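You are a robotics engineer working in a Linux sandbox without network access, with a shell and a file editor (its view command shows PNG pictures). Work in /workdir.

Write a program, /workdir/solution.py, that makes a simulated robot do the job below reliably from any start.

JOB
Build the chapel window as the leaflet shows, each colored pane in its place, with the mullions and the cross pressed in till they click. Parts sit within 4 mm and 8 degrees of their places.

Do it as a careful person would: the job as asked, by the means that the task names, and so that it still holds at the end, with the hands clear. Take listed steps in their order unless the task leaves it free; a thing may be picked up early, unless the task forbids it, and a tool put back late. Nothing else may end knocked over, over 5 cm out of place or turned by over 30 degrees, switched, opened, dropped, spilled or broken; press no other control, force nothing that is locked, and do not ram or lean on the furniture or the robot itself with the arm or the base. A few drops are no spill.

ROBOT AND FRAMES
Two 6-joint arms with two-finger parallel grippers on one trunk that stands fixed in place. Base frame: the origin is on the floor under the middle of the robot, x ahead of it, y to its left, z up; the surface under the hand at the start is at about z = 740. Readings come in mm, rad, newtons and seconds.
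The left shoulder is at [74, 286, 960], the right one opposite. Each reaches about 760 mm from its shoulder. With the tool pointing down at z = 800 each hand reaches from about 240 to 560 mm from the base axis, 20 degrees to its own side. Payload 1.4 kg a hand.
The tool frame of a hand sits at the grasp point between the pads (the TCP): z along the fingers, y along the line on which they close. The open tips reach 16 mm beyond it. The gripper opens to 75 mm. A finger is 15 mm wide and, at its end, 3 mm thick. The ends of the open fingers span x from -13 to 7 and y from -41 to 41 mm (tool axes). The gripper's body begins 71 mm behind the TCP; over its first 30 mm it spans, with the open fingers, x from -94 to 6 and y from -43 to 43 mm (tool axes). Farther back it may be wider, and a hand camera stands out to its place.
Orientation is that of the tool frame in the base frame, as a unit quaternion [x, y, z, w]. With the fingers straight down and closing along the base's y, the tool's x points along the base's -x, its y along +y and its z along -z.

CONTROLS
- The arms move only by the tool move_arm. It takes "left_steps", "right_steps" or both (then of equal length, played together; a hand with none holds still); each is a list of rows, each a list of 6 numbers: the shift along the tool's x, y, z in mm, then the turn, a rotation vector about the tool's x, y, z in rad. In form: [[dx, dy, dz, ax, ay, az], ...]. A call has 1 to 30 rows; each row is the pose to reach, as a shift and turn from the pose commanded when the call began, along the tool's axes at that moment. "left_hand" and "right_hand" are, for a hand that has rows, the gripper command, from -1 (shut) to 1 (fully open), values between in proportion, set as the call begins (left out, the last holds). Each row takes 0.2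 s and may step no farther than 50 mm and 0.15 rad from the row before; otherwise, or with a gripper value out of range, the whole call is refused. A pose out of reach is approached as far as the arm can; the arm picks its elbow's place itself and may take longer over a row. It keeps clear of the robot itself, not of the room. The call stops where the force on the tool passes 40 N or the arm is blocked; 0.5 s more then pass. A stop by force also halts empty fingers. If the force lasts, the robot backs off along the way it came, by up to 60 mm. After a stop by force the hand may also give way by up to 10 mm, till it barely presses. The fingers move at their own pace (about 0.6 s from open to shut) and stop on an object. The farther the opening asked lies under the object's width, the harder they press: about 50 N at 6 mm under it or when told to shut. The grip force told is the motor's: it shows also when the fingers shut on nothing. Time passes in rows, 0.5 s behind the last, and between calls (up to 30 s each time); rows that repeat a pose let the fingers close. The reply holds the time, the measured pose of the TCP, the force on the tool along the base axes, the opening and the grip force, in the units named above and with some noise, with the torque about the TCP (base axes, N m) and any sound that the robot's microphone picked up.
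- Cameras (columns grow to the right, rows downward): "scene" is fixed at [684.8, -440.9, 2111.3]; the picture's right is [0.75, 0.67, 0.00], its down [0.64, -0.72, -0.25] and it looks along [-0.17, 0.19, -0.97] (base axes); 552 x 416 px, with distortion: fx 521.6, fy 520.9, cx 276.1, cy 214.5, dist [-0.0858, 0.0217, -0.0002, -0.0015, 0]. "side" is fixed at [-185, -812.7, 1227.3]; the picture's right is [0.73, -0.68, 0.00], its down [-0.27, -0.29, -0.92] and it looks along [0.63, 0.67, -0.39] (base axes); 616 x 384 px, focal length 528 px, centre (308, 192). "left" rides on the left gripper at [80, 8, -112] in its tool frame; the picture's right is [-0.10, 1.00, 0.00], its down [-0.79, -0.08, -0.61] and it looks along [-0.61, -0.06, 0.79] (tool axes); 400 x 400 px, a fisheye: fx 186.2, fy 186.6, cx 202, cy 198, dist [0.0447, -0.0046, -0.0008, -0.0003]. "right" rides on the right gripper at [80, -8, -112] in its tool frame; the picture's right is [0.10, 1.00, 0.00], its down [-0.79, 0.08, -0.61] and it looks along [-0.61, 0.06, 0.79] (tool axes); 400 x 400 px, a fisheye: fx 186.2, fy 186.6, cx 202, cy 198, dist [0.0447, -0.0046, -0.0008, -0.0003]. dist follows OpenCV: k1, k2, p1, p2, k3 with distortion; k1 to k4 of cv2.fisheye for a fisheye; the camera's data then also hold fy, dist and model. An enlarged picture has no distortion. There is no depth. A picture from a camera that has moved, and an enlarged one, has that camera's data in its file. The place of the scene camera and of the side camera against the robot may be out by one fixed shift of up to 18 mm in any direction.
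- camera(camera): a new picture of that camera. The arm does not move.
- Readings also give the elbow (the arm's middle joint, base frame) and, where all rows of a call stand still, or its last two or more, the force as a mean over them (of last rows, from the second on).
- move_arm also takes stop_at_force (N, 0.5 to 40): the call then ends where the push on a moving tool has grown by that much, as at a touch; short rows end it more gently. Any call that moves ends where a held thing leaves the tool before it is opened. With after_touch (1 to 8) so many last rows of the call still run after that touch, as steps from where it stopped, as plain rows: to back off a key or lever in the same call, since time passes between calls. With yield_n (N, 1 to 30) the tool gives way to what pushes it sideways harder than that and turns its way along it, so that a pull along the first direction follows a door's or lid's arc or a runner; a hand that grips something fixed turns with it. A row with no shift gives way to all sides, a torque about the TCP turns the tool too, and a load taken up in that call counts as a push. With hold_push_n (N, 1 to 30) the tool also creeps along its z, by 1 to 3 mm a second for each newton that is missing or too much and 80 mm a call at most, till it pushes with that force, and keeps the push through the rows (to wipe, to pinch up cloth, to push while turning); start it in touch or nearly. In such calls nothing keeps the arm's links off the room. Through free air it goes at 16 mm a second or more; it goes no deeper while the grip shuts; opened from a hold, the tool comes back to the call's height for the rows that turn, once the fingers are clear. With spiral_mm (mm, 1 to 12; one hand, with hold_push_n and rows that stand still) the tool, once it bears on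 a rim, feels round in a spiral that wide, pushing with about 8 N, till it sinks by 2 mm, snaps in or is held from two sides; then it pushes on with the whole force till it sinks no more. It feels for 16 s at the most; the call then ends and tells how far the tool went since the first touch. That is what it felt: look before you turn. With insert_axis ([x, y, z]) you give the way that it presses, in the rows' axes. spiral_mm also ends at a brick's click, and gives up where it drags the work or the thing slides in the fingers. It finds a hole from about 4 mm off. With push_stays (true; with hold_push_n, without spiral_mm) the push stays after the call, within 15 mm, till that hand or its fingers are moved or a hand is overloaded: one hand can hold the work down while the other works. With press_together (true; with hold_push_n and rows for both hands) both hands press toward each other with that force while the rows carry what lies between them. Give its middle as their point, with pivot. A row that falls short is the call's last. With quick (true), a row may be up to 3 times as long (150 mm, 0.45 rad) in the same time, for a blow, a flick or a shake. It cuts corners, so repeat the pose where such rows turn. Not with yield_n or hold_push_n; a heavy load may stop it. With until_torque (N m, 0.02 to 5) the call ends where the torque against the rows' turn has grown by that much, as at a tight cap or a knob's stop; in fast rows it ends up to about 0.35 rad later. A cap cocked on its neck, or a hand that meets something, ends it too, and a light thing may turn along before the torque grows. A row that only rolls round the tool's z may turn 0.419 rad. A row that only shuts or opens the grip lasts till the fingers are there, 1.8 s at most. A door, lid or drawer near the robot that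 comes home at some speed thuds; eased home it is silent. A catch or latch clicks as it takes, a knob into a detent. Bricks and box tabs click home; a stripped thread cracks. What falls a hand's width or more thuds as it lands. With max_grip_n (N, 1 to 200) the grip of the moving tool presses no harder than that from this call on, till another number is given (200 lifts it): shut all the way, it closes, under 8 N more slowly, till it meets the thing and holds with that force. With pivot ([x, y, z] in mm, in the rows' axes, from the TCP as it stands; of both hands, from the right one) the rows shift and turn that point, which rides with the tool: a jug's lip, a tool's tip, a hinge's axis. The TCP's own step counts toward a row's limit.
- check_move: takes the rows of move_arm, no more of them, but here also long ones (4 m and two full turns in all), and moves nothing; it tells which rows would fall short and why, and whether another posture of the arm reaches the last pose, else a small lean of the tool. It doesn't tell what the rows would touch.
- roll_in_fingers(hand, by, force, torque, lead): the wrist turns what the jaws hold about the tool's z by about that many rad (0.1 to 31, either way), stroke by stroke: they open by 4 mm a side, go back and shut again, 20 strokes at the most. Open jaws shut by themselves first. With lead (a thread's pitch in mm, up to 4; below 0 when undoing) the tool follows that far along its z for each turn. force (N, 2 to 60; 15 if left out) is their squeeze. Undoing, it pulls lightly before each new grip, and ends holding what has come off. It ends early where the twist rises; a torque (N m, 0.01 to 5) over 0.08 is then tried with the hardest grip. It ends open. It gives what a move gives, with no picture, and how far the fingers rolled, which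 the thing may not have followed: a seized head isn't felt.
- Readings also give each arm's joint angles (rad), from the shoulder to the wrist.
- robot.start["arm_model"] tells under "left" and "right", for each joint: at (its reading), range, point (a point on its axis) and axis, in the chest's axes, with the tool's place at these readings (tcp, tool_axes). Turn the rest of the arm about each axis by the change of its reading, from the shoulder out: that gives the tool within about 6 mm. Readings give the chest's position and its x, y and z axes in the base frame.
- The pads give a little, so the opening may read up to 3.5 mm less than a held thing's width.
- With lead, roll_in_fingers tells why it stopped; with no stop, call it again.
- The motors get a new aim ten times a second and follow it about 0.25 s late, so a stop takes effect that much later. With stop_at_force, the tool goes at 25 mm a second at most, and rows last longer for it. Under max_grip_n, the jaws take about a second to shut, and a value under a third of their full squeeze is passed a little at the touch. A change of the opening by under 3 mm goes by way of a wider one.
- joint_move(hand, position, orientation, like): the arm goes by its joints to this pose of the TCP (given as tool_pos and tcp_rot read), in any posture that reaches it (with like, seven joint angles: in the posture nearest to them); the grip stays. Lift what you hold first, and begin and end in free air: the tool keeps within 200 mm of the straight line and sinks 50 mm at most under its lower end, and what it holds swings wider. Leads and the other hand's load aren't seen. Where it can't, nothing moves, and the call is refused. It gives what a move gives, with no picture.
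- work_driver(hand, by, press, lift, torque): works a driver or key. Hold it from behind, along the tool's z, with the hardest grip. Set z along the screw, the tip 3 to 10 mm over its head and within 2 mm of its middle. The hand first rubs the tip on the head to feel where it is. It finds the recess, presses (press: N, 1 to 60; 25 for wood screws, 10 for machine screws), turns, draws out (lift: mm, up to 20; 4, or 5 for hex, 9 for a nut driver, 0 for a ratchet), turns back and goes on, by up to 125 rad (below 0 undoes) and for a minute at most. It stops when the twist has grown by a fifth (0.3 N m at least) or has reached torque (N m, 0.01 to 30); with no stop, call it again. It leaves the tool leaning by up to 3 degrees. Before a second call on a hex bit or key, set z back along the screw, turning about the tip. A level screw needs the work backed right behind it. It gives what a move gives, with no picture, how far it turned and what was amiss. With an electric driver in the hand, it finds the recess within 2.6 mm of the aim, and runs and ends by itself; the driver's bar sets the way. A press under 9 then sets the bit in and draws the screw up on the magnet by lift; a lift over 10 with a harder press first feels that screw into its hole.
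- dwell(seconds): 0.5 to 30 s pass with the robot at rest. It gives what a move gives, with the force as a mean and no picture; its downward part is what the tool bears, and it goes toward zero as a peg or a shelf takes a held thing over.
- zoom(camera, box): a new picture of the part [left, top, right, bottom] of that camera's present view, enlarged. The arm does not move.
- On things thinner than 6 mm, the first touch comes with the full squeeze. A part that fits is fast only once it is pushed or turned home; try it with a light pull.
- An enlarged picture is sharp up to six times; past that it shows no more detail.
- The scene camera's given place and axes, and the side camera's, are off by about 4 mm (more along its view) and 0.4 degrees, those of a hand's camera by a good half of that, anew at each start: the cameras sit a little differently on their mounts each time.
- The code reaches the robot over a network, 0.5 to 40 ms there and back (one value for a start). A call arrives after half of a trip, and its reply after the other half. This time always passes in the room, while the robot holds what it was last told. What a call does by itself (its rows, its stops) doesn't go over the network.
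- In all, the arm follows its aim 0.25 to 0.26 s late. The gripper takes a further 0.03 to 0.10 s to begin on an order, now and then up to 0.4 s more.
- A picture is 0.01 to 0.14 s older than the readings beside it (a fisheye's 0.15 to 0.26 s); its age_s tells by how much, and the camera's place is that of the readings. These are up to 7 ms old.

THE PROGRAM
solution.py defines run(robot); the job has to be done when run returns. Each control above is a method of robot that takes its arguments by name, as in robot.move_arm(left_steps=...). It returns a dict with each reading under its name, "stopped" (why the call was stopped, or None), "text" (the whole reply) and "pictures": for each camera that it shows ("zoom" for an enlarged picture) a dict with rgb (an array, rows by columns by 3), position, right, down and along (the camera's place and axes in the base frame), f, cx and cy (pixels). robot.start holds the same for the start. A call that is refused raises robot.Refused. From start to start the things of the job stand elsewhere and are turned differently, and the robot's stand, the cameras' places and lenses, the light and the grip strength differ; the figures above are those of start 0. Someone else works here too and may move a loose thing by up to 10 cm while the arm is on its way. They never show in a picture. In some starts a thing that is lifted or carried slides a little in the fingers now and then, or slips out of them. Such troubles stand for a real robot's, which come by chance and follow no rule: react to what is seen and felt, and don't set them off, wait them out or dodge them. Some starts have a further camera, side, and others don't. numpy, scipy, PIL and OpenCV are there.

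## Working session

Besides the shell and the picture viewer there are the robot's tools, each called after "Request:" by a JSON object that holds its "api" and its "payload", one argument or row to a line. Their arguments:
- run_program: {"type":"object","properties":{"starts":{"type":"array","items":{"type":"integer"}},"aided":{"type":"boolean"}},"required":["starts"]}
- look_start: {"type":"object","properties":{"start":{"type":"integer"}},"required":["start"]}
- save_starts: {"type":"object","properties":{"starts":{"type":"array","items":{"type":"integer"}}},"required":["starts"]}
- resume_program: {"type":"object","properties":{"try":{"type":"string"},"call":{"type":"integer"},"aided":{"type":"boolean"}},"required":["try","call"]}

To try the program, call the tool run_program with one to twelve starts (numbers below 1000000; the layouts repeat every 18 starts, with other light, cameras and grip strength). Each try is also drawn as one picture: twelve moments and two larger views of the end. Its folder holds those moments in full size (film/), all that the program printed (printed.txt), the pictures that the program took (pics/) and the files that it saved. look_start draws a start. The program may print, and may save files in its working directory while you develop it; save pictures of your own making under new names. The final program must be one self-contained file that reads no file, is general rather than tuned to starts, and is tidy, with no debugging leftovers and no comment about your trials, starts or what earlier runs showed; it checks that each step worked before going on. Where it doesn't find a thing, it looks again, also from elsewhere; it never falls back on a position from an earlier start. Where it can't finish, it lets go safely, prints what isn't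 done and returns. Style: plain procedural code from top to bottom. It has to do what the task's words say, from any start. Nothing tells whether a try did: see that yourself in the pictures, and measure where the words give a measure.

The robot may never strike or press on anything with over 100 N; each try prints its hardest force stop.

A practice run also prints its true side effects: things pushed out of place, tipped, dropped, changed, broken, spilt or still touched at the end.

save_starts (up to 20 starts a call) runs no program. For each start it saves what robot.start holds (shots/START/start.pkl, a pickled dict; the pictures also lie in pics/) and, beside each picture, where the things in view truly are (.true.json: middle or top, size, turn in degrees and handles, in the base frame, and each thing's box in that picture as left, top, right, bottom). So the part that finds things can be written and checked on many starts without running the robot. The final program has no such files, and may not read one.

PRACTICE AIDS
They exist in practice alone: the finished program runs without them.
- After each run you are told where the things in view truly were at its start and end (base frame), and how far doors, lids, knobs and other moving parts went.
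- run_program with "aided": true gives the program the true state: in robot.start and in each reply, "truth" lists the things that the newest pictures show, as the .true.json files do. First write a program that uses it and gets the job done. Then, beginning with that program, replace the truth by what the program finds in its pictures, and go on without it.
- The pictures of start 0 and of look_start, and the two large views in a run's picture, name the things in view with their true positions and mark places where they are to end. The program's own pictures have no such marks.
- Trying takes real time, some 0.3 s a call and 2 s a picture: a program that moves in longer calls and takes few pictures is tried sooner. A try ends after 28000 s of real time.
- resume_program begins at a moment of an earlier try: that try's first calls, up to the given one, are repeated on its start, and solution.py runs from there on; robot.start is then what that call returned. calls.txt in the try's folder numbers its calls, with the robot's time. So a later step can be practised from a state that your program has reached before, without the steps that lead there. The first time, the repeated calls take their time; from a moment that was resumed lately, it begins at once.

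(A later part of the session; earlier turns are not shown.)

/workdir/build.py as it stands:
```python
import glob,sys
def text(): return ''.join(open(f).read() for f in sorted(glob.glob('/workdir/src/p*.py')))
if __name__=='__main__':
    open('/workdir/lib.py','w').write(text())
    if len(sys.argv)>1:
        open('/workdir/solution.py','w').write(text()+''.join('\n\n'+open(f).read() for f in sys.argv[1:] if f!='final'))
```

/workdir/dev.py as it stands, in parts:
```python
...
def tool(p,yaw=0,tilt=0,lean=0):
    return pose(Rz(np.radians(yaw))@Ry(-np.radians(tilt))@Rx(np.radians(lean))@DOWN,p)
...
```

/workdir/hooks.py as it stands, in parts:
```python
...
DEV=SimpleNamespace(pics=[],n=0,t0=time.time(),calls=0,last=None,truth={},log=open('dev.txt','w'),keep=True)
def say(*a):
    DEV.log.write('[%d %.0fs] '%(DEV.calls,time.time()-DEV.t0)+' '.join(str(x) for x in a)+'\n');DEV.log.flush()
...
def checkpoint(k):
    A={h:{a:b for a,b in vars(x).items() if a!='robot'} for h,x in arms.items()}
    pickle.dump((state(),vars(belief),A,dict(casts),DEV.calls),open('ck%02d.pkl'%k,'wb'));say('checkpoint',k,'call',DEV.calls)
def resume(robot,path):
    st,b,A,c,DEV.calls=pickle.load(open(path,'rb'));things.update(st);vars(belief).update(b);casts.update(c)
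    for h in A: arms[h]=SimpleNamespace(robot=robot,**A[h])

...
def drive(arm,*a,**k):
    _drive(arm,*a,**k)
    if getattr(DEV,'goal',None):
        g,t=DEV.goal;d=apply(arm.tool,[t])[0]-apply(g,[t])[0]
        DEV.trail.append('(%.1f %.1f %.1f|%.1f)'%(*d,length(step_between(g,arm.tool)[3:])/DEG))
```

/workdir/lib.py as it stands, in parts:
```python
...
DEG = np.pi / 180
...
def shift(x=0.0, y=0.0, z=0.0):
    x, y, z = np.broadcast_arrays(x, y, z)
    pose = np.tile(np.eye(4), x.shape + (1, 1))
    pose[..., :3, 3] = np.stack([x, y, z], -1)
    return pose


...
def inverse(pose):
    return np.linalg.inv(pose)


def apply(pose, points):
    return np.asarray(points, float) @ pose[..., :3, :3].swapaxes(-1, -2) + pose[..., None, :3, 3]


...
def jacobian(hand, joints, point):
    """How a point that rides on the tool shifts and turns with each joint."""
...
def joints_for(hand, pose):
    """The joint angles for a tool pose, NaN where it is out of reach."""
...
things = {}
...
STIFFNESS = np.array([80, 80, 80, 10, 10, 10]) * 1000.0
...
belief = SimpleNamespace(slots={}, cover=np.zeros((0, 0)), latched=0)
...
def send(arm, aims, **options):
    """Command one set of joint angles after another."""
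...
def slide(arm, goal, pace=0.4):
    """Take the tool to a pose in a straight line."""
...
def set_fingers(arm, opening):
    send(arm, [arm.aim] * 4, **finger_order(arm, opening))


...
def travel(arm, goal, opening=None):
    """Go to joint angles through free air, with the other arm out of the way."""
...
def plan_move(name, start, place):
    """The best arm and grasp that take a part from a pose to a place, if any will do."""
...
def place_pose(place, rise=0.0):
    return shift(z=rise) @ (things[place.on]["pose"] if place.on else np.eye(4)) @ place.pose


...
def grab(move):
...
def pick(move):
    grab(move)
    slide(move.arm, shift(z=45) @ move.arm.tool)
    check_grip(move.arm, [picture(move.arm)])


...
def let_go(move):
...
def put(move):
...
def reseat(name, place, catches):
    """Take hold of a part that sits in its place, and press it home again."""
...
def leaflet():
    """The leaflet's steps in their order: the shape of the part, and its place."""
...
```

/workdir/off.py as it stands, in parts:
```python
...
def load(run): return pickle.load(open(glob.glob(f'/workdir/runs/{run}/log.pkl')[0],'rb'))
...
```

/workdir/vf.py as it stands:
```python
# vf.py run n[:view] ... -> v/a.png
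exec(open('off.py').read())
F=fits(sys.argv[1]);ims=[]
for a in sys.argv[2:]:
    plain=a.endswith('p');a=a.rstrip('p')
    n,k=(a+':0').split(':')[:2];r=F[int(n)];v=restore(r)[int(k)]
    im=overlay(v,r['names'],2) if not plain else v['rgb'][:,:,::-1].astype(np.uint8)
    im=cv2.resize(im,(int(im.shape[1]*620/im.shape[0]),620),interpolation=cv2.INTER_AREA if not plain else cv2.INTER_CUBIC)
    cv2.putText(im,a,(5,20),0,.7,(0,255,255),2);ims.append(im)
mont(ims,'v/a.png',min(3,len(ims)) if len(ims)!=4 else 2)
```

```bash
cd /workdir && python3 -c "
import pickle
for r in ('023_start11','022_start11','022_start13','022_start0'):
    e=pickle.load(open('runs/%s/end.pkl'%r,'rb'))
    print(r,e['truth'].keys())
    for k,v in e['truth'].items():
        if 'mull' in k or 'gable' in k:
            for t in v[-3:]: print({a:b for a,b in t.items() if a!='box'})
"; ls runs/023_start11 | head -30; ls shots/11/pics 2>/dev/null; cat runs/023_start11/printed.txt | head
```

```text
023_start11 dict_keys(['window plinth', 'flameless tea light', 'green pane', 'red pane', 'blue pane', 'yellow pane', 'purple pane', 'white pane', 'window gable', 'grooved mullion'])
{'name': 'window gable', 'centre': [272.0, -69.0, 775.0], 'size': [220.0, 31.0, 70.0], 'yaw': 101.0, 'tilt': 0, 'foot_top_z': [740.0, 810.0]}
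{'name': 'window gable', 'centre': [272.0, -69.0, 775.0], 'size': [220.0, 31.0, 70.0], 'yaw': 101.0, 'tilt': 0, 'foot_top_z': [740.0, 810.0]}
{'name': 'window gable', 'centre': [272.0, -69.0, 775.0], 'size': [220.0, 31.0, 70.0], 'yaw': 101.0, 'tilt': 0, 'foot_top_z': [740.0, 810.0]}
{'name': 'grooved mullion', 'centre': [429.0, -50.0, 823.0], 'size': [16.0, 18.0, 149.0], 'yaw': -85.0, 'tilt': 0, 'foot_top_z': [748.0, 897.0]}
{'name': 'grooved mullion', 'centre': [434.0, -114.0, 824.0], 'size': [16.0, 18.0, 149.0], 'yaw': -85.0, 'tilt': 0, 'foot_top_z': [749.0, 898.0]}
{'name': 'grooved mullion', 'centre': [423.0, 13.0, 823.0], 'size': [16.0, 18.0, 149.0], 'yaw': -85.0, 'tilt': 0, 'foot_top_z': [748.0, 897.0]}
022_start11 dict_keys(['window plinth', 'flameless tea light', 'green pane', 'red pane', 'blue pane', 'yellow pane', 'purple pane', 'white pane', 'window gable', 'grooved mullion'])
{'name': 'window gable', 'centre': [429.0, -78.0, 921.0], 'size': [220.0, 31.0, 70.0], 'yaw': 96.0, 'tilt': 0, 'foot_top_z': [886.0, 956.0]}
{'name': 'window gable', 'centre': [429.0, -78.0, 921.0], 'size': [220.0, 31.0, 70.0], 'yaw': 96.0, 'tilt': 0, 'foot_top_z': [886.0, 956.0]}
{'name': 'window gable', 'centre': [429.0, -78.0, 921.0], 'size': [220.0, 31.0, 70.0], 'yaw': 96.0, 'tilt': 0, 'foot_top_z': [886.0, 956.0]}
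{'name': 'grooved mullion', 'centre': [426.0, -46.0, 822.0], 'size': [16.0, 18.0, 149.0], 'yaw': -85.0, 'tilt': 0, 'foot_top_z': [748.0, 897.0]}
{'name': 'grooved mullion', 'centre': [432.0, -109.0, 822.0], 'size': [16.0, 18.0, 149.0], 'yaw': -85.0, 'tilt': 0, 'foot_top_z': [748.0, 897.0]}
{'name': 'grooved mullion', 'centre': [420.0, 18.0, 822.0], 'size': [16.0, 18.0, 149.0], 'yaw': -85.0, 'tilt': 0, 'foot_top_z': [748.0, 897.0]}
022_start13 dict_keys(['window plinth', 'flameless tea light', 'green pane', 'red pane', 'blue pane', 'yellow pane', 'purple pane', 'white pane', 'window gable', 'grooved mullion'])
{'name': 'window gable', 'centre': [263.0, -104.0, 775.0], 'size': [220.0, 31.0, 70.0], 'yaw': 51.0, 'tilt': 0, 'foot_top_z': [740.0, 810.0]}
{'name': 'window gable', 'centre': [263.0, -104.0, 775.0], 'size': [220.0, 31.0, 70.0], 'yaw': 51.0, 'tilt': 0, 'foot_top_z': [740.0, 810.0]}
{'name': 'window gable', 'centre': [263.0, -104.0, 775.0], 'size': [220.0, 31.0, 70.0], 'yaw': 51.0, 'tilt': 0, 'foot_top_z': [740.0, 810.0]}
{'name': 'grooved mullion', 'centre': [405.0, -178.0, 823.0], 'size': [16.0, 18.0, 149.0], 'yaw': -97.0, 'tilt': 0, 'foot_top_z': [748.0, 897.0]}
{'name': 'grooved mullion', 'centre': [413.0, -114.0, 823.0], 'size': [16.0, 18.0, 149.0], 'yaw': -97.0, 'tilt': 0, 'foot_top_z': [748.0, 897.0]}
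{'name': 'grooved mullion', 'centre': [421.0, -51.0, 823.0], 'size': [16.0, 18.0, 149.0], 'yaw': -97.0, 'tilt': 0, 'foot_top_z': [748.0, 897.0]}
022_start0 dict_keys(['window plinth', 'flameless tea light', 'green pane', 'red pane', 'blue pane', 'yellow pane', 'purple pane', 'white pane', 'window gable', 'grooved mullion'])
{'name': 'window gable', 'centre': [458.0, -52.0, 927.0], 'size': [220.0, 31.0, 70.0], 'yaw': 89.0, 'tilt': 3, 'foot_top_z': [885.0, 969.0]}
{'name': 'window gable', 'centre': [457.0, -49.0, 927.0], 'size': [220.0, 31.0, 70.0], 'yaw': 89.0, 'tilt': 6, 'foot_top_z': [885.0, 970.0]}
{'name': 'window gable', 'centre': [457.0, -49.0, 927.0], 'size': [220.0, 31.0, 70.0], 'yaw': 89.0, 'tilt': 6, 'foot_top_z': [885.0, 970.0]}
{'name': 'grooved mullion', 'centre': [457.0, -144.0, 823.0], 'size': [16.0, 18.0, 149.0], 'yaw': -91.0, 'tilt': 0, 'foot_top_z': [748.0, 897.0]}
{'name': 'grooved mullion', 'centre': [458.0, -77.0, 824.0], 'size': [16.0, 18.0, 149.0], 'yaw': -92.0, 'tilt': 2, 'foot_top_z': [749.0, 899.0]}
{'name': 'grooved mullion', 'centre': [459.0, -14.0, 823.0], 'size': [16.0, 18.0, 149.0], 'yaw': -91.0, 'tilt': 2, 'foot_top_z': [748.0, 897.0]}
calls.txt
dev.txt
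end.pkl
film
film.png
fits.pkl
pics
printed.txt
solution.py
view000.png
view001.png
view002.png
view003.png
view004.png
view005.png
000_left.json
000_left.png
000_left.true.json
000_right.json
000_right.png
000_right.true.json
000_scene.json
000_scene.png
000_scene.true.json
000_side.json
000_side.png
000_side.true.json
```

```bash
cd /workdir && cat > e7.py <<'EOF'
def wrench(arm, point, w, base, **k):
    send(arm, [base + jacobian(arm.hand, arm.joints, point).T @ np.array(w,float) / STIFFNESS]*3, **k)
def tell(robot):
    r=robot.camera(camera='scene')
    say('   truth',[(t['name'][-7:],t['centre'],t['foot_top_z'],t['tilt']) for t in r.get('truth') or [] if 'mull' in t['name'] or 'gable' in t['name']])
@guarded
def run(robot):
    resume(robot,'/workdir/runs/022_start11/ck06.pkl')
    steps=leaflet()
    R=things['plinth']['pose'][:3,:3]
    place=steps[15][1];place.release=place.entry+2
    move=plan_move('gable',things['gable']['pose'],place);arm=move.arm
    pick(move);put(move);tell(robot)
    def regrab(name,place,z):
        move=plan_move(name,things[name]['pose'],place);move.twist=np.eye(4);arm=move.arm
        say('=====',name,move.cost,arm.hand,move.width,'tilt %.0f'%(np.arccos(-move.grasp[2,2])/DEG))
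        grab(move);p=apply(things[name]['pose'],[(0,0,z)])[0]
        base=arm.read+arm.sag;t0=arm.tool.copy()
        def w(x,y,down):
            wrench(arm,p,np.r_[R@[x,y,-down],0,0,0],base);say(' w',x,y,down,R.T@arm.force,belief.latched,R.T@(arm.tool[:3,3]-t0[:3,3]))
        return move,w
    place.release=0
    move,w=regrab('gable',place,64)
    for f in (4,8,12,16,20,24,16,10,5,0): w(0,0,f)
    tell(robot)
    for x,y in ((0,1),(0,2),(0,3),(0,-1),(0,-2),(0,-3),(2,0),(-2,0),(0,0)): w(x,y,0)
    tell(robot)
    for f in (4,8,12,16,20,24,16,10,5,0): w(0,0,f)
    tell(robot)
    for x,y in ((0,1),(0,2),(0,3),(0,-1),(0,-2),(0,-3),(2,0),(-2,0),(0,0)): w(x,y,0)
    for f in (8,16,24,16,10,5): w(0,0,f)
    let_go(move);tell(robot)
    place=steps[16][1];place.release=place.entry+1.5;place.catches=0
    move=plan_move('cross',things['cross']['pose'],place)
    pick(move);put(move);tell(robot)
    place.release=0
    move,w=regrab('cross',place,50)
    for f in (2,4,6,8,12,16,20,24,16,10,5): w(0,0,f)
    let_go(move);tell(robot)
    say('END',belief.latched)
EOF
python3 build.py hooks.py e7.py
```

```text
(no output)
```

Request:
{"api": "resume_program", "payload": {
  "try": "022_start11",
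  "call": 213,
  "aided": true
}}

```text
start 11: the program ran to its end; ended at 632 s after 113 calls; force stops 0; side effects: none; picture: runs/024_start11/film.png
truly, at the start (base frame, mm): window plinth middle [403.0, -83.0, 752.0], turned 95.0 degrees; flameless tea light middle [333.0, 219.0, 758.0], turned -120.0 degrees; flameless tea light middle [504.0, 356.0, 758.0], turned -174.0 degrees; green pane middle [463.0, -478.0, 766.0], turned -66.0 degrees; red pane middle [337.0, -371.0, 766.0], turned -66.0 degrees; green pane middle [496.0, -381.0, 766.0], turned -66.0 degrees; blue pane middle [399.0, -507.0, 766.0], turned -66.0 degrees; yellow pane middle [465.0, -313.0, 766.0], turned -66.0 degrees; blue pane middle [401.0, -342.0, 766.0], turned -66.0 degrees; purple pane middle [527.0, -449.0, 766.0], turned -66.0 degrees; white pane middle [432.0, -410.0, 766.0], turned -66.0 degrees; purple pane middle [368.0, -439.0, 766.0], turned -66.0 degrees; window gable middle [272.0, -69.0, 775.0], turned 101.0 degrees; grooved mullion middle [531.0, 201.0, 820.0], turned -69.0 degrees; grooved mullion middle [551.0, 149.0, 820.0], turned -69.0 degrees; grooved mullion middle [571.0, 97.0, 820.0], turned -69.0 degrees
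truly, at the end (base frame, mm): window plinth middle [404.0, -82.0, 752.0], turned 95.0 degrees; flameless tea light middle [370.0, -36.0, 776.0], turned 114.0 degrees; flameless tea light middle [377.0, -134.0, 776.0], turned 139.0 degrees; green pane middle [463.0, -478.0, 766.0], turned -66.0 degrees; red pane middle [337.0, -371.0, 766.0], turned -66.0 degrees; green pane middle [496.0, -381.0, 766.0], turned -66.0 degrees; blue pane middle [399.0, -507.0, 766.0], turned -66.0 degrees; yellow pane middle [465.0, -313.0, 766.0], turned -66.0 degrees; blue pane middle [401.0, -342.0, 766.0], turned -66.0 degrees; purple pane middle [527.0, -449.0, 766.0], turned -66.0 degrees; white pane middle [432.0, -410.0, 766.0], turned -66.0 degrees; purple pane middle [368.0, -439.0, 766.0], turned -66.0 degrees; window gable middle [431.0, -79.0, 921.0], turned 95.0 degrees; grooved mullion middle [428.0, -48.0, 822.0], turned -85.0 degrees; grooved mullion middle [434.0, -112.0, 822.0], turned -85.0 degrees; grooved mullion middle [424.0, 16.0, 823.0], turned -85.0 degrees
```

```bash
cd /workdir && grep -vE "fit#|settle" runs/024_start11/dev.txt | cut -c1-260
```

```text
[223 25s] closed 27.5 [0.11 0.09 0.35 0.   0.01 0.  ]
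[228 40s] look [ 3.55 -2.03 25.  ]
[231 47s] look [1.52 0.57 7.62]
[235 58s] over [-0.09  0.15  2.4 ] [ 2.4  1.  -0.3]
[239 65s] placed gable [ 0.24 -0.06  0.62 -0.02 -0.   -0.  ] latched 4
[240 67s]    truth [('w gable', [431.0, -81.0, 921.0], [886.0, 956.0], 0), ('mullion', [429.0, -49.0, 823.0], [748.0, 897.0], 0), ('mullion', [434.0, -113.0, 822.0], [748.0, 897.0], 0), ('mullion', [423.0, 15.0, 823.0], [748.0, 897.0], 0)]
[240 67s] ===== gable 0.1702989078790536 right 28 tilt 24
[246 77s]    !! move_arm pop None
[246 77s] closed 27.9 [ 0.39  0.1   0.11  0.    0.   -0.  ]
[247 79s]  w 0 0 4 [ 0.49 -2.68  3.8 ] 3 [-0.2   0.39 -0.13]
[248 81s]  w 0 0 8 [ 0.16 -1.23  5.9 ] 3 [-0.43  1.04 -0.43]
[249 83s]    !! move_arm pop None
[249 83s]  w 0 0 12 [ 0.37 -0.25 10.9 ] 2 [-0.71  1.53 -0.58]
[250 85s]    !! move_arm snap None
[250 85s]  w 0 0 16 [ 1.62 -3.31 17.  ] 3 [-1.04  2.05 -1.12]
[251 87s]  w 0 0 20 [ 0.08 -1.02 18.6 ] 3 [-1.92  3.03 -1.29]
[252 89s]  w 0 0 24 [-1.85  0.52 20.  ] 3 [-2.73  4.85 -3.46]
[253 91s]  w 0 0 16 [ 2.25 -3.89 16.9 ] 3 [-1.27  1.99 -1.62]
[254 93s]  w 0 0 10 [-0.28 -0.67  9.9 ] 3 [-0.8   1.08 -1.19]
[255 95s]  w 0 0 5 [-0.21 -0.08  4.1 ] 3 [-0.36  0.54 -0.96]
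[256 97s]    !! move_arm pop None
[256 97s]  w 0 0 0 [-0.3   0.04  0.5 ] 2 [-0.13  0.1  -0.49]
[257 98s]    truth [('w gable', [431.0, -79.0, 921.0], [886.0, 956.0], 0), ('mullion', [429.0, -48.0, 823.0], [748.0, 897.0], 0), ('mullion', [434.0, -112.0, 822.0], [748.0, 897.0], 0), ('mullion', [423.0, 16.0, 822.0], [748.0, 897.0], 0)]
[258 100s]  w 0 1 0 [ 0.56 -2.89  1.7 ] 2 [-0.31  0.44 -0.54]
[259 102s]  w 0 2 0 [ 1.55 -3.91  1.  ] 2 [-0.19  0.8  -0.33]
[260 104s]    !! move_arm pop None
[260 104s]  w 0 3 0 [-0.36 -0.46  1.  ] 1 [-0.43  2.03 -0.29]
[261 106s]  w 0 -1 0 [-0.74  1.4  -1.4 ] 1 [0.16 0.93 0.37]
[262 108s]  w 0 -2 0 [-0.48  1.06 -2.8 ] 1 [ 1.4  -1.48  1.14]
[263 110s]  w 0 -3 0 [-0.94  2.23 -3.6 ] 1 [ 2.62 -6.24  2.51]
[264 112s]  w 2 0 0 [-1.28  0.25 -0.9 ] 1 [ 3.2  -5.52  2.41]
[265 113s]  w -2 0 0 [0.46 0.45 0.3 ] 1 [-0.65 -0.28  0.73]
[266 115s]  w 0 0 0 [-1.31 -0.04 -1.1 ] 1 [-0.76 -0.08  0.83]
[267 116s]    truth [('w gable', [432.0, -80.0, 922.0], [886.0, 958.0], 0), ('mullion', [428.0, -48.0, 823.0], [748.0, 897.0], 0), ('mullion', [434.0, -112.0, 822.0], [748.0, 897.0], 0), ('mullion', [423.0, 16.0, 823.0], [748.0, 897.0], 0)]
[268 118s]  w 0 0 4 [-0.56 -0.44  2.9 ] 1 [-1.04  0.47  0.57]
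[269 120s]    !! move_arm snap, snap None
[269 120s]  w 0 0 8 [ 0.31 -1.65  6.1 ] 3 [-1.05  0.98  0.05]
[270 122s]  w 0 0 12 [-0.13 -0.29 11.  ] 3 [-1.22  1.4  -0.12]
[271 125s]  w 0 0 16 [ 0.12 -0.72 15.3 ] 3 [-1.78  2.48 -0.68]
[272 126s]  w 0 0 20 [-0.26 -2.18 17.9 ] 3 [-2.2   3.32 -1.39]
[273 128s]  w 0 0 24 [-1.13  0.64 20.5 ] 3 [-3.07  4.85 -3.2 ]
[274 130s]  w 0 0 16 [-0.86 -1.31 15.7 ] 3 [-1.69  2.15 -1.22]
[275 132s]  w 0 0 10 [ 0.74 -2.2  10.2 ] 3 [-0.98  0.99 -0.74]
[276 134s]  w 0 0 5 [ 0.83 -0.6   5.3 ] 3 [-0.43  0.78 -0.75]
[277 137s]  w 0 0 0 [-0.22  0.73 -1.  ] 3 [-0.2   0.37 -0.35]
[278 138s]    truth [('w gable', [431.0, -80.0, 921.0], [886.0, 956.0], 0), ('mullion', [428.0, -48.0, 822.0], [748.0, 897.0], 0), ('mullion', [434.0, -112.0, 822.0], [748.0, 897.0], 0), ('mullion', [423.0, 16.0, 823.0], [748.0, 897.0], 0)]
[279 139s]  w 0 1 0 [ 0.46 -2.87  0.2 ] 3 [-0.35  0.66 -0.32]
[280 141s]    !! move_arm pop, pop None
[280 141s]  w 0 2 0 [ 0.37 -3.67  0.7 ] 1 [-0.34  1.31 -0.46]
[281 143s]  w 0 3 0 [-0.32 -1.87  0.5 ] 1 [-0.47  2.3  -0.54]
[282 145s]  w 0 -1 0 [-0.75  1.3  -2.3 ] 1 [0.15 1.1  0.17]
[283 147s]  w 0 -2 0 [-0.37  1.15 -0.8 ] 1 [ 1.95 -2.44  1.19]
[284 149s]  w 0 -3 0 [ 0.49  0.75 -1.2 ] 1 [ 2.98 -7.35  2.58]
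[285 151s]  w 2 0 0 [-0.96  0.42 -0.8 ] 1 [ 4.51 -5.48  2.29]
[286 153s]  w -2 0 0 [-0.24  1.34 -1.4 ] 1 [0.32 0.58 0.87]
[287 155s]  w 0 0 0 [-0.72  0.69 -1.5 ] 1 [0.13 0.94 0.25]
[288 157s]    !! move_arm snap None
[288 157s]  w 0 0 8 [-0.65 -0.43  5.7 ] 2 [-0.21  1.61  0.2 ]
[289 159s]    !! move_arm snap None
[289 160s]  w 0 0 16 [ 0.11 -2.43 14.8 ] 3 [-0.93  3.03 -0.74]
[290 162s]  w 0 0 24 [ 0.07 -1.92 21.9 ] 3 [-2.21  5.48 -3.44]
[291 164s]  w 0 0 16 [ 0.52 -0.67 14.9 ] 3 [-0.96  3.03 -1.16]
[292 166s]  w 0 0 10 [ 0.27 -0.23  8.3 ] 3 [-0.18  1.87 -0.72]
[293 167s]  w 0 0 5 [-0.29 -0.77  4.2 ] 3 [ 0.12  1.34 -0.77]
[297 175s] placed gable [ 0.26  0.08  0.54 -0.02 -0.   -0.  ] latched 3
[298 176s]    truth [('w gable', [431.0, -79.0, 921.0], [886.0, 956.0], 0), ('mullion', [428.0, -48.0, 822.0], [748.0, 897.0], 0), ('mullion', [434.0, -112.0, 822.0], [748.0, 897.0], 0), ('mullion', [424.0, 16.0, 823.0], [748.0, 897.0], 0)]
[307 192s] closed 36.8 [ 0.58  0.17  0.07  0.   -0.    0.  ]
[312 205s] look [ 0.19  0.84 32.2 ]
[317 216s] look [ 1.3  -0.47  6.05]
[319 221s] over [0.12 0.31 1.61] [2.2 0.7 0.6]
[320 222s]    !! move_arm thud None
[323 227s] placed cross [ 0.  0.  0.  0. -0. -0.] latched 3
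[324 228s]    truth [('w gable', [431.0, -79.0, 921.0], [886.0, 956.0], 0), ('mullion', [428.0, -48.0, 822.0], [748.0, 897.0], 0), ('mullion', [434.0, -112.0, 822.0], [748.0, 897.0], 0), ('mullion', [424.0, 16.0, 823.0], [748.0, 897.0], 0)]
[324 228s] ===== cross 0.30816812843305197 right 38 tilt 32
[326 232s] Traceback (most recent call last):
  File "solution.py", line 1305, in run
    try: f(Spy(robot))
         ~^^^^^^^^^^^^
  File "solution.py", line 1364, in run
    move,w=regrab('cross',place,50)
           ~~~~~~^^^^^^^^^^^^^^^^^^
  File "solution.py", line 1344, in regrab
    grab(move);p=apply(things[name]['pose'],[(0,0,z)])[0]
    ~~~~^^^^^^
  File "solution.py", line 1139, in grab
    inspect(arm, name)
    ~~~~~~~^^^^^^^^^^^
  File "solution.py", line 1121, in inspect
    raise Trouble(f"{name} is not in the {base}")
<run_path>.Trouble: cross is not in the plinth
```

```bash
cd /workdir && grep -E "fit#" runs/024_start11/dev.txt | tail -12 | cut -c1-150; python3 vf.py 024_start11 $(grep -E "fit#" runs/024_start11/dev.txt | tail -7 | sed -E 's/.*fit#([0-9]+).*/\1/' | awk 'NR==2{printf "%s:1 ",$1} NR==3{printf "%s:0 ",$1} NR==5{printf "%s:0p ",$1} NR==7{printf "%s:0p ",$1}')
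```

```text
[309 196s]   fit#18 cross 1 found 0.88 move [0.2 0.4 1.4] [-0.4 -0.7  0.6]
[309 196s]   fit#19 cross 1 found 0.91 move [-1.3  0.2  2. ] [-0.4 -1.4  0.9]
[312 204s]   fit#20 cross 2 found 0.94 move [-0.8  0.2  0.5] [ 0.   0.2 -1. ]
[312 204s]   fit#21 cross 2 found 0.95 move [-2.7 -0.2  1.3] [ 0.3 -1.  -0.5]
[312 205s]   fit#22 plinth 2 found 0.88 move [-4.6 -0.9 -3.1] [-0.2  0.4 -0.1]
[317 215s]   fit#23 cross 2 found 0.92 move [-0.3 -0.1  0. ] [ 0.2 -0.2 -0. ]
[317 215s]   fit#24 cross 2 found 0.92 move [-0.8 -0.2  0.3] [ 0.2 -0.5  0.1]
[317 216s]   fit#25 plinth 2 found 0.87 move [ 1.1 -0.5  1.4] [-0.  -0.1  0. ]
[322 226s]   fit#26 plinth 1 found 0.79 move [-1.1  1.2 -0.1] [0.1 0.  0.1]
[323 227s]   fit#27 cross 2 found 0.04 move [-0.4 -0.5 -5.2] [ 0.4 -0.6  0.1]
[326 231s]   fit#28 plinth 1 found 0.79 move [ 0.2 -1.4 -1. ] [-0.   0.1 -0.2]
[326 232s]   fit#29 cross 1 found 0.00 move [0.1 0.  0. ] [-0.   0.2 -0. ]
```

View /workdir/v/a.png

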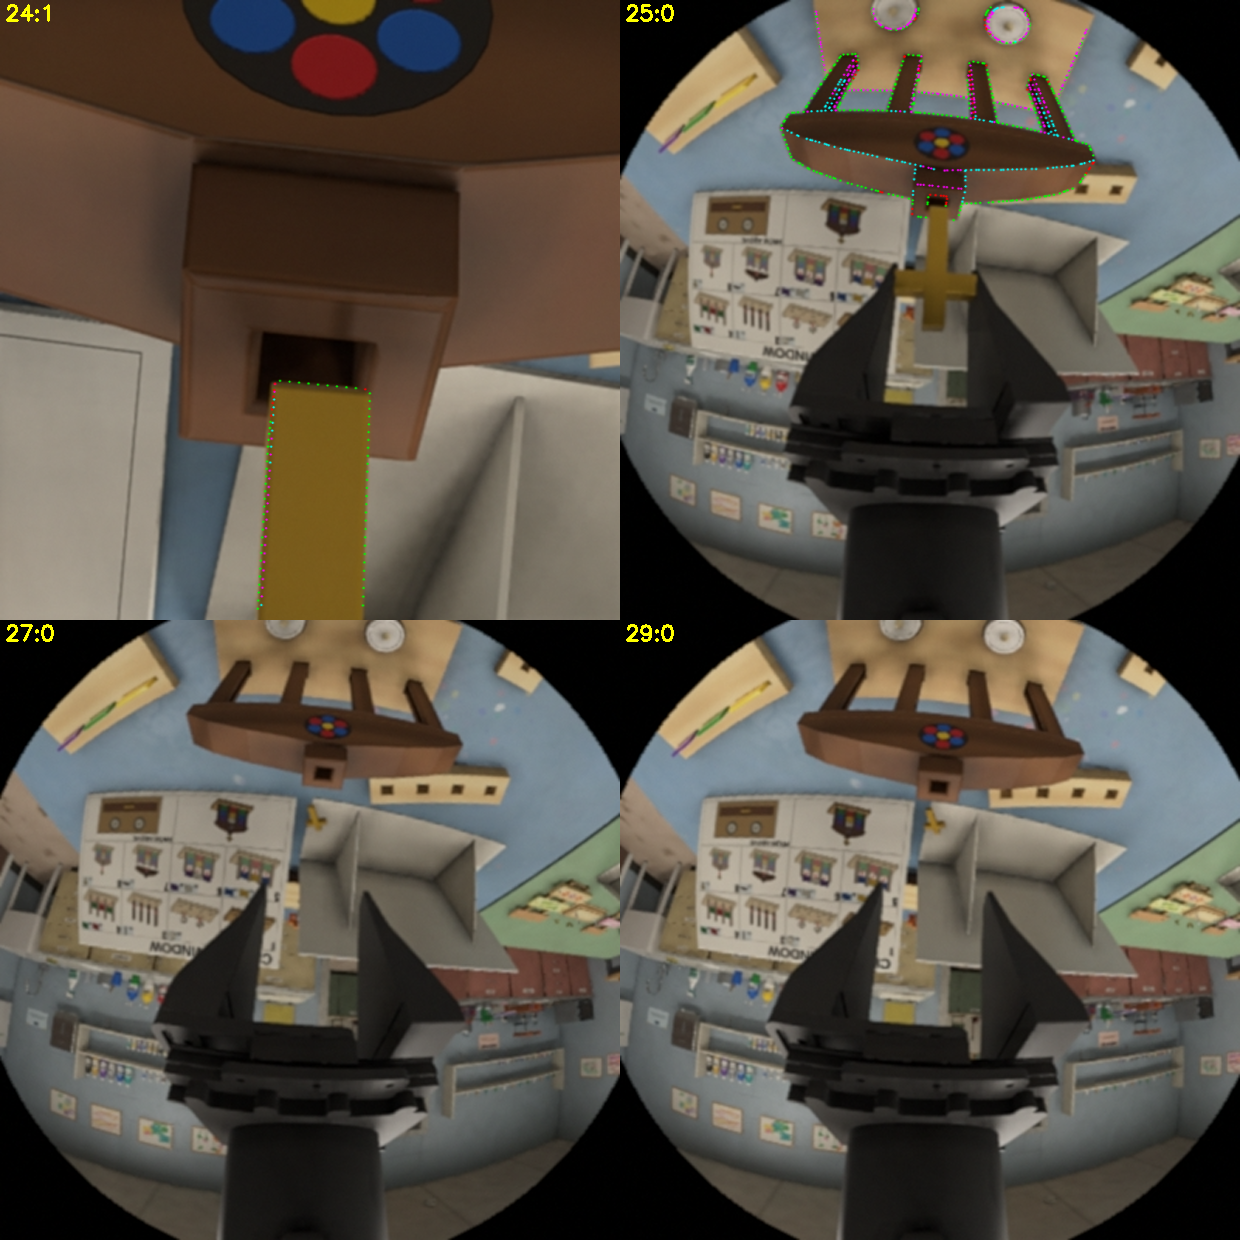

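```bash
cd /workdir && cat > e8.py <<'EOF'
def wrench(arm, point, w, base, **k):
    send(arm, [base + jacobian(arm.hand, arm.joints, point).T @ np.array(w,float) / STIFFNESS]*3, **k)
def tell(robot,cam='scene'):
    r=robot.camera(camera=cam)
    return ' '.join('%s%d:%.0f/%.0f/%.0f t%d'%(t['name'][-7:-6],t['centre'][1],t['foot_top_z'][0],t['centre'][2],t['foot_top_z'][1],t['tilt']) for t in r.get('truth') or [] if 'mull' in t['name'] or 'gable' in t['name'])
@guarded
def run(robot):
    resume(robot,'/workdir/runs/022_start11/ck06.pkl')
    steps=leaflet()
    R=things['plinth']['pose'][:3,:3]
    home=things['gable']['pose'].copy()
    place=steps[15][1];place.release=place.entry+2
    move=plan_move('gable',things['gable']['pose'],place);arm=move.arm
    pick(move);put(move);say(tell(robot))
    def regrab(name,place,z):
        move=plan_move(name,things[name]['pose'],place);move.twist=np.eye(4);arm=move.arm
        say('=====',name,move.cost,arm.hand,move.width,'tilt %.0f'%(np.arccos(-move.grasp[2,2])/DEG))
        grab(move);p=apply(things[name]['pose'],[(0,0,z)])[0]
        base=arm.read+arm.sag;t0=arm.tool.copy()
        def w(x,y,down,cam=None):
            wrench(arm,p,np.r_[R@[x,y,-down],0,0,0],base);say(' w',x,y,down,R.T@arm.force,belief.latched,R.T@(arm.tool[:3,3]-t0[:3,3]),tell(robot,cam) if cam else '')
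        return move,w
    place.release=0
    move,w=regrab('gable',place,64);arm=move.arm
    for f in (8,16,24,10,0): w(0,0,f)
    for x,y in ((0,2),(0,3),(0,-2),(0,-3),(2,0),(-2,0),(0,0)): w(x,y,0)
    for f in (8,16,24,16,10,5,0): w(0,0,f)
    slide(arm,shift(z=8)@arm.tool);say('gable up 8',belief.latched)
    slide(arm,shift(z=40)@arm.tool);say('gable off',belief.latched,tell(robot))
    travel(arm,joints_for(arm.hand,shift(z=40)@home@inverse(arm.grip)))
    slide(arm,shift(z=0)@home@inverse(arm.grip));arm.held=None;things['gable'].update(base='gable',pose=home)
    set_fingers(arm,50);slide(arm,shift(z=50)@arm.tool)
    for name,j in (('mullion 2',5),('mullion 4',4),('mullion 3',3),('mullion 1',2)):
        move,w=regrab(name,steps[j][1],135);arm=move.arm
        if j in (4,3):
            for f in (-2,-3,-4,-5,-6,-7,-8,-6,-3,0,1,2,3,4,5,6,8): w(0,0,f,arm.hand)
        slide(arm,shift(z=9)@arm.tool);say('pulled out',belief.latched,tell(robot,arm.hand))
        arm.held=None;things[name].update(base='plinth',pose=place_pose(steps[j][1]))
        set_fingers(arm,30);say('dropped',belief.latched,tell(robot,arm.hand));slide(arm,shift(z=50)@arm.tool)
    say('END',belief.latched,tell(robot))
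EOF
python3 build.py hooks.py e8.py
```

```text
(no output)
```

Request:
{"api": "resume_program", "payload": {
  "try": "022_start11",
  "call": 213,
  "aided": true
}}

```text
start 11: the program ran to its end; ended at 714 s after 179 calls; force stops 0; side effects: none; picture: runs/025_start11/film.png
truly, at the start (base frame, mm): window plinth middle [403.0, -83.0, 752.0], turned 95.0 degrees; flameless tea light middle [333.0, 219.0, 758.0], turned -120.0 degrees; flameless tea light middle [504.0, 356.0, 758.0], turned -174.0 degrees; green pane middle [463.0, -478.0, 766.0], turned -66.0 degrees; red pane middle [337.0, -371.0, 766.0], turned -66.0 degrees; green pane middle [496.0, -381.0, 766.0], turned -66.0 degrees; blue pane middle [399.0, -507.0, 766.0], turned -66.0 degrees; yellow pane middle [465.0, -313.0, 766.0], turned -66.0 degrees; blue pane middle [401.0, -342.0, 766.0], turned -66.0 degrees; purple pane middle [527.0, -449.0, 766.0], turned -66.0 degrees; white pane middle [432.0, -410.0, 766.0], turned -66.0 degrees; purple pane middle [368.0, -439.0, 766.0], turned -66.0 degrees; window gable middle [272.0, -69.0, 775.0], turned 101.0 degrees; grooved mullion middle [531.0, 201.0, 820.0], turned -69.0 degrees; grooved mullion middle [551.0, 149.0, 820.0], turned -69.0 degrees; grooved mullion middle [571.0, 97.0, 820.0], turned -69.0 degrees
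truly, at the end (base frame, mm): window plinth middle [402.0, -77.0, 752.0], turned 95.0 degrees; flameless tea light middle [368.0, -30.0, 776.0], turned 115.0 degrees; flameless tea light middle [376.0, -128.0, 776.0], turned 138.0 degrees; green pane middle [463.0, -478.0, 766.0], turned -66.0 degrees; red pane middle [337.0, -371.0, 766.0], turned -66.0 degrees; green pane middle [496.0, -381.0, 766.0], turned -66.0 degrees; blue pane middle [399.0, -507.0, 766.0], turned -66.0 degrees; yellow pane middle [465.0, -313.0, 766.0], turned -66.0 degrees; blue pane middle [401.0, -342.0, 766.0], turned -66.0 degrees; purple pane middle [527.0, -449.0, 766.0], turned -66.0 degrees; white pane middle [432.0, -410.0, 766.0], turned -66.0 degrees; purple pane middle [368.0, -439.0, 766.0], turned -66.0 degrees; window gable middle [272.0, -74.0, 775.0], turned 102.0 degrees; grooved mullion middle [426.0, -43.0, 824.0], turned -85.0 degrees; grooved mullion middle [432.0, -106.0, 824.0], turned -84.0 degrees; grooved mullion middle [420.0, 21.0, 823.0], turned -84.0 degrees
```

```bash
cd /workdir && grep -vE "fit#|settle" runs/025_start11/dev.txt | sed -E 's/ g-?[0-9]+:740[^ ]* t0//' | cut -c1-200
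```

```text
[222 28s] closed 27.6 [-0.76  0.36  0.27  0.    0.   -0.  ]
[227 46s] look [ 2.92 -1.73 24.95]
[230 54s] look [1.42 0.26 7.54]
[234 67s] over [-0.12 -0.23  2.13] [ 0.1  0.8 -1.8]
[238 74s] placed gable [-0.03 -0.24  0.47 -0.02 -0.    0.  ] latched 4
[239 75s] w-81:886/921/956 t0 m-49:748/823/897 t0 m-113:748/822/897 t0 m15:748/823/897 t0
[239 76s] ===== gable 0.17357657336016846 right 28 tilt 24
[245 88s]    !! move_arm pop None
[245 88s] closed 27.5 [ 0.11 -0.01  0.02  0.    0.   -0.  ]
[246 91s]  w 0 0 8 [-0.26  0.33  6.7 ] 3 [-0.75  0.79 -0.3 ] 
[247 94s]    !! move_arm snap None
[247 94s]  w 0 0 16 [-1.09  1.04 14.  ] 4 [-1.87  2.24 -0.84] 
[248 97s]  w 0 0 24 [-1.28  1.96 20.1 ] 4 [-3.44  3.88 -3.05] 
[249 100s]  w 0 0 10 [ 0.39 -0.15  9.2 ] 4 [-1.79  0.62 -1.35] 
[250 103s]    !! move_arm pop None
[250 103s]  w 0 0 0 [ 0.01  0.91 -0.3 ] 3 [-1.16 -0.29 -0.26] 
[251 105s]  w 0 2 0 [ 0.47 -2.78  0.9 ] 3 [-1.14  0.39 -0.17] 
[252 108s]    !! move_arm pop, pop None
[252 108s]  w 0 3 0 [-0.94 -2.    0.6 ] 1 [-1.08  1.6  -0.28] 
[253 111s]  w 0 -2 0 [ 0.29  0.77 -1.  ] 1 [ 0.9  -2.26  1.22] 
[254 113s]  w 0 -3 0 [-0.64  0.58 -0.8 ] 1 [ 3.24 -8.49  2.86] 
[255 116s]  w 2 0 0 [-0.48  1.06  0.  ] 1 [ 6.02 -5.07  2.11] 
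[256 119s]  w -2 0 0 [1.51 0.02 0.1 ] 1 [ 2.48 -0.67  0.98] 
[257 121s]  w 0 0 0 [-0.6   0.07  0.2 ] 1 [ 2.34 -0.39  0.77] 
[258 125s]    !! move_arm snap, snap None
[258 125s]  w 0 0 8 [-0.18 -0.68  6.1 ] 3 [1.54 1.13 0.17] 
[259 128s]  w 0 0 16 [-0.81 -0.   12.8 ] 3 [ 0.64  2.63 -0.61] 
[260 131s]  w 0 0 24 [-0.69  0.99 20.5 ] 3 [-0.97  4.66 -2.97] 
[261 134s]  w 0 0 16 [ 0.14  1.19 14.1 ] 3 [ 0.16  2.46 -1.26] 
[262 137s]  w 0 0 10 [-0.37 -2.27 10.5 ] 3 [ 0.93  0.96 -1.13] 
[263 139s]  w 0 0 5 [ 0.79 -1.81  5.1 ] 3 [ 1.21  0.42 -0.46] 
[264 142s]  w 0 0 0 [-0.81 -0.   -0.4 ] 3 [ 1.49  0.17 -0.14] 
[265 146s] gable up 8 3
[267 151s] gable off 3 w-77:937/973/1009 t1 m-46:748/822/897 t0 m-110:748/823/897 t0 m17:748/823/897 t0
[271 167s] ===== mullion 2 0.034906585039886584 left 16 tilt 24
[279 195s] closed 15.5 [-0.56 -0.57 -0.37 -0.   -0.01  0.  ]
[281 202s] pulled out 3 w-74:740/775/810 t0 m-44:749/824/898 t1 m-108:749/823/898 t1 m20:750/824/899 t1
[283 205s] dropped 3 w-74:740/775/810 t0 m-44:749/824/898 t0 m-107:748/823/897 t0 m20:748/823/897 t0
[284 208s] ===== mullion 4 0.034906585039886584 right 16 tilt 24
[293 234s] closed 15.3 [-0.58  0.49 -0.75 -0.   -0.    0.  ]
[295 237s]  w 0 0 -2 [ 0.25 -0.43 -0.8 ] 3 [ 0.08 -0.14 -0.34] w-74:740/775/810 t0 m-43:749/824/898 t0 m-107:748/823/897 t0 m20:748/823/897 t0
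[297 240s]  w 0 0 -3 [-1.25  2.16 -1.1 ] 3 [ 0.24 -0.41  0.22] w-74:740/775/810 t0 m-43:750/824/899 t0 m-107:748/823/897 t0 m20:748/823/897 t0
[299 243s]  w 0 0 -4 [-1.95  3.05 -3.1 ] 3 [ 0.34 -0.57  0.35] w-74:740/775/810 t0 m-43:750/824/899 t0 m-107:748/823/897 t0 m20:748/823/897 t0
[301 246s]  w 0 0 -5 [ 0.02 -0.71 -3.  ] 3 [ 0.43 -0.67  0.26] w-74:740/775/810 t0 m-43:750/824/899 t0 m-107:748/823/897 t0 m20:748/823/897 t0
[303 250s]  w 0 0 -6 [-1.17  2.05 -2.2 ] 3 [ 0.51 -0.8   0.75] w-74:740/775/810 t0 m-43:750/825/899 t0 m-107:748/823/897 t0 m20:748/823/897 t0
[305 253s]  w 0 0 -7 [ 0.68  0.62 -3.1 ] 3 [ 0.58 -0.92  0.62] w-74:740/775/810 t0 m-43:750/825/899 t0 m-107:748/823/897 t0 m20:748/823/897 t0
[307 256s]  w 0 0 -8 [ 0.09 -0.92 -4.1 ] 3 [ 0.67 -1.07  0.85] w-74:740/775/810 t0 m-43:751/825/900 t0 m-107:748/823/897 t0 m20:748/823/897 t0
[309 259s]  w 0 0 -6 [-0.33 -1.07 -3.3 ] 3 [ 0.58 -0.92  0.94] w-74:740/775/810 t0 m-43:751/825/900 t0 m-107:748/823/897 t0 m20:748/823/897 t0
[311 262s]  w 0 0 -3 [ 0.42 -1.56 -0.9 ] 3 [ 0.39 -0.59  0.78] w-74:740/775/810 t0 m-43:751/825/900 t0 m-107:748/823/897 t0 m20:748/823/897 t0
[313 265s]  w 0 0 0 [ 2.62 -3.33  0.3 ] 3 [ 0.22 -0.3   0.56] w-74:740/775/810 t0 m-43:751/825/900 t0 m-107:748/823/897 t0 m20:748/823/897 t0
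[315 268s]  w 0 0 1 [-0.68  0.18 -0.3 ] 3 [ 0.22 -0.29  0.82] w-74:740/775/810 t0 m-43:751/825/900 t0 m-107:748/823/897 t0 m20:748/823/897 t0
[317 271s]  w 0 0 2 [ 0.99 -1.02  0.5 ] 3 [ 0.11 -0.17  0.53] w-74:740/775/810 t0 m-43:751/825/900 t0 m-107:748/823/897 t0 m20:748/823/897 t0
[319 274s]  w 0 0 3 [-1.18  1.05  1.3 ] 3 [-0.16  0.31  0.34] w-74:740/775/810 t0 m-43:751/825/900 t0 m-107:748/823/897 t0 m20:748/823/897 t0
[321 277s]  w 0 0 4 [-0.82  0.7   1.8 ] 3 [-0.27  0.49  0.39] w-74:740/775/810 t0 m-43:750/825/899 t0 m-107:748/823/897 t0 m20:748/823/897 t0
[323 280s]  w 0 0 5 [ 0.97 -2.03  2.3 ] 3 [-0.4   0.57 -0.48] w-74:740/775/810 t0 m-43:750/824/899 t0 m-107:748/823/897 t0 m20:748/823/897 t0
[325 283s]  w 0 0 6 [-0.21 -0.08  2.9 ] 3 [-0.55  0.77 -0.75] w-74:740/775/810 t0 m-43:749/824/898 t0 m-107:748/823/897 t0 m20:748/823/897 t0
[327 286s]  w 0 0 8 [-0.78  1.1   4.2 ] 3 [-0.69  1.02 -1.19] w-74:740/775/810 t0 m-43:749/823/898 t0 m-107:748/823/897 t0 m20:748/823/897 t0
[329 292s] pulled out 3 w-74:740/775/810 t0 m-43:757/831/906 t0 m-107:748/823/897 t0 m20:748/823/897 t0
[331 294s] dropped 3 w-74:740/775/810 t0 m-43:749/824/898 t0 m-107:748/823/897 t0 m20:748/823/897 t0
[332 297s] ===== mullion 3 0.034906585039886584 right 16 tilt 24
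[341 316s] closed 15.0 [ 0.88 -0.53  1.08  0.01  0.01  0.  ]
[343 320s]  w 0 0 -2 [-1.11  2.55 -3.3 ] 3 [ 0.16 -0.27  0.19] w-74:740/775/810 t0 m-43:749/824/898 t0 m-107:748/823/897 t0 m21:748/823/897 t0
[345 326s]  w 0 0 -3 [ 1.33 -0.66 -3.1 ] 3 [ 0.2  -0.34  0.05] w-74:740/775/810 t0 m-43:749/824/898 t0 m-107:748/823/897 t0 m21:748/823/897 t0
[347 330s]  w 0 0 -4 [-0.65 -0.43 -3.2 ] 3 [ 0.27 -0.51  0.19] w-74:740/775/810 t0 m-43:749/824/898 t0 m-106:748/823/897 t0 m21:748/823/897 t0
[349 335s]  w 0 0 -5 [-0.57  0.27 -4.3 ] 3 [ 0.38 -0.57  0.25] w-74:740/775/810 t0 m-43:749/824/898 t0 m-106:748/823/897 t0 m21:748/823/897 t0
[351 339s]  w 0 0 -6 [ 0.01  0.1  -4.6 ] 3 [ 0.5  -0.72  0.15] w-74:740/775/810 t0 m-43:749/824/898 t0 m-106:748/823/897 t0 m21:748/823/897 t0
[353 344s]  w 0 0 -7 [-0.21  1.64 -5.2 ] 3 [ 0.63 -1.02  0.55] w-74:740/775/810 t0 m-43:750/824/899 t0 m-106:748/823/898 t0 m21:748/823/897 t0
[355 348s]  w 0 0 -8 [-0.35  2.16 -6.3 ] 3 [ 0.7  -1.2   0.64] w-74:740/775/810 t0 m-43:750/824/899 t0 m-106:749/823/898 t0 m21:748/823/897 t0
[357 352s]  w 0 0 -6 [ 0.68 -1.89 -4.2 ] 3 [ 0.62 -1.    0.36] w-74:740/775/810 t0 m-43:750/824/899 t0 m-106:749/823/898 t0 m21:748/823/897 t0
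[359 356s]  w 0 0 -3 [-0.68  1.89 -3.8 ] 3 [ 0.69 -0.87  0.66] w-74:740/775/810 t0 m-43:750/824/899 t0 m-106:749/823/898 t0 m21:748/823/898 t0
[361 359s]  w 0 0 0 [-0.31  1.65 -0.1 ] 3 [ 0.48 -0.37  0.49] w-74:740/775/810 t0 m-43:750/824/899 t0 m-106:749/823/898 t0 m21:748/823/897 t0
[362 361s]    !! move_arm pop None
[363 363s]  w 0 0 1 [-1.3   0.96  0.7 ] 2 [ 0.37 -0.12  0.32] w-74:740/775/810 t0 m-43:749/824/898 t0 m-106:748/823/897 t0 m21:748/823/897 t0
[365 366s]  w 0 0 2 [-0.56 -0.44  0.7 ] 2 [ 0.28  0.1  -0.  ] w-74:740/775/810 t0 m-43:749/824/898 t0 m-106:748/823/897 t0 m21:748/823/897 t0
[366 368s]    !! move_arm snap None
[367 370s]  w 0 0 3 [-0.2  -1.69 -0.2 ] 3 [ 0.19  0.31 -0.16] w-74:740/775/810 t0 m-43:749/824/898 t0 m-106:748/823/897 t0 m21:748/823/897 t0
[369 374s]  w 0 0 4 [-0.52  0.67  2.2 ] 3 [ 0.16  0.4  -0.2 ] w-74:740/775/810 t0 m-43:749/824/898 t0 m-106:748/823/897 t0 m21:748/823/897 t0
[371 378s]  w 0 0 5 [0.93 0.19 4.5 ] 3 [ 0.08  0.58 -0.33] w-74:740/775/810 t0 m-43:749/824/898 t0 m-106:748/823/897 t0 m21:748/823/897 t0
[373 383s]  w 0 0 6 [-1.36  2.08  4.1 ] 3 [ 0.05  0.65 -0.56] w-74:740/775/810 t0 m-43:749/824/898 t0 m-106:748/823/897 t0 m21:748/823/897 t0
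[375 387s]  w 0 0 8 [ 0.83 -1.51  6.1 ] 3 [ 0.01  1.03 -1.21] w-74:740/775/810 t0 m-43:749/824/898 t0 m-106:748/823/897 t0 m21:748/823/897 t0
[376 392s]    !! move_arm pop None
[377 393s] pulled out 2 w-74:740/775/810 t0 m-43:749/824/898 t0 m-106:756/830/905 t0 m21:748/823/897 t0
[379 397s] dropped 2 w-74:740/775/810 t0 m-43:749/824/898 t0 m-106:749/824/898 t0 m21:748/823/897 t0
[380 400s] ===== mullion 1 0.034906585039886584 right 16 tilt 24
[386 413s] closed 15.1 [ 0.65  0.53 -0.22 -0.01  0.01  0.  ]
[388 419s] pulled out 2 w-74:740/775/810 t0 m-43:749/824/898 t0 m-106:749/824/898 t0 m21:748/823/897 t0
[390 422s] dropped 2 w-74:740/775/810 t0 m-43:749/824/898 t0 m-106:749/824/898 t0 m21:748/823/897 t0
[392 427s] END 2 w-74:740/775/810 t0 m-43:749/824/898 t0 m-106:749/824/898 t0 m21:748/823/897 t0
```

```bash
cd /workdir && ls runs/022_start11/pics | head -12; ls runs/022_start11/pics | wc -l; sed -n 144,154p runs/022_start11/calls.txt | cut -c1-200; echo; sed -n 144,154p runs/023_start11/calls.txt | cut -c1-200; ls runs/025_start11/pics | head -5; cat runs/025_start11/printed.txt | head -5
```

```text
000_left.json
000_left.png
000_right.json
000_right.png
000_scene.json
000_scene.png
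000_side.json
000_side.png
009_scene.json
009_scene.png
013_right.json
013_right.png
342
144 339.8 s move_arm
145 341.9 s move_arm
146 344.1 s move_arm
147 346.4 s move_arm
148 347.9 s move_arm
149 350.4 s move_arm
150 351.9 s move_arm
151 355.1 s move_arm
152 355.1 s camera
153 355.4 s zoom
154 362.7 s move_arm

144 339.3 s move_arm
145 341.4 s move_arm
146 343.5 s move_arm
147 345.8 s move_arm
148 347.4 s move_arm
149 349.9 s move_arm
150 351.4 s move_arm
151 354.5 s move_arm
152 354.5 s camera
153 354.9 s zoom
154 362.1 s move_arm
251_zoom.json
251_zoom.png
256_right.json
256_right.png
263_right.json
```

```bash
cd /workdir
cat > e9.py <<'EOF'
def tell(robot,cam='scene'):
    r=robot.camera(camera=cam)
    return ' '.join('%s%d:%.0f/%.0f/%.0f t%d'%(t['name'][-7:-6],t['centre'][1],t['foot_top_z'][0],t['centre'][2],t['foot_top_z'][1],t['tilt']) for t in r.get('truth') or [] if 'mull' in t['name'] or 'gable' in t['name'])
def press_home(arm, catches):
    for push in (3, 5, 8):
        drive(arm, [joints_for(arm.hand, shift(z=-1.5) @ arm.tool)], push)
        say("push", push, arm.force, belief.latched,arm.opening)
        if belief.latched >= catches:
            break
@guarded
def run(robot):
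    resume(robot,'/workdir/runs/022_start11/ck06.pkl');belief.latched=3
    steps=leaflet()
    reseat('mullion 3',steps[3][1],4);say(tell(robot))
    place=steps[15][1];place.release=place.entry+3
    move=plan_move('gable',things['gable']['pose'],place);arm=move.arm
    pick(move);put(move);say(tell(robot))
    place=steps[16][1]
    move=plan_move('cross',things['cross']['pose'],place);arm=move.arm
    pick(move);checkpoint(16)
    _travel=travel
    def tr(arm,*a):
        _travel(arm,*a);send(arm,[arm.aim]*4,max_grip_n=2.5);say('light',arm.opening,DEV.last[arm.hand+'_grasp_force'])
    globals()['travel']=tr
    put(move)
    say('END',belief.latched,tell(robot))
EOF
python3 build.py hooks.py e9.py
```

```text
(no output)
```

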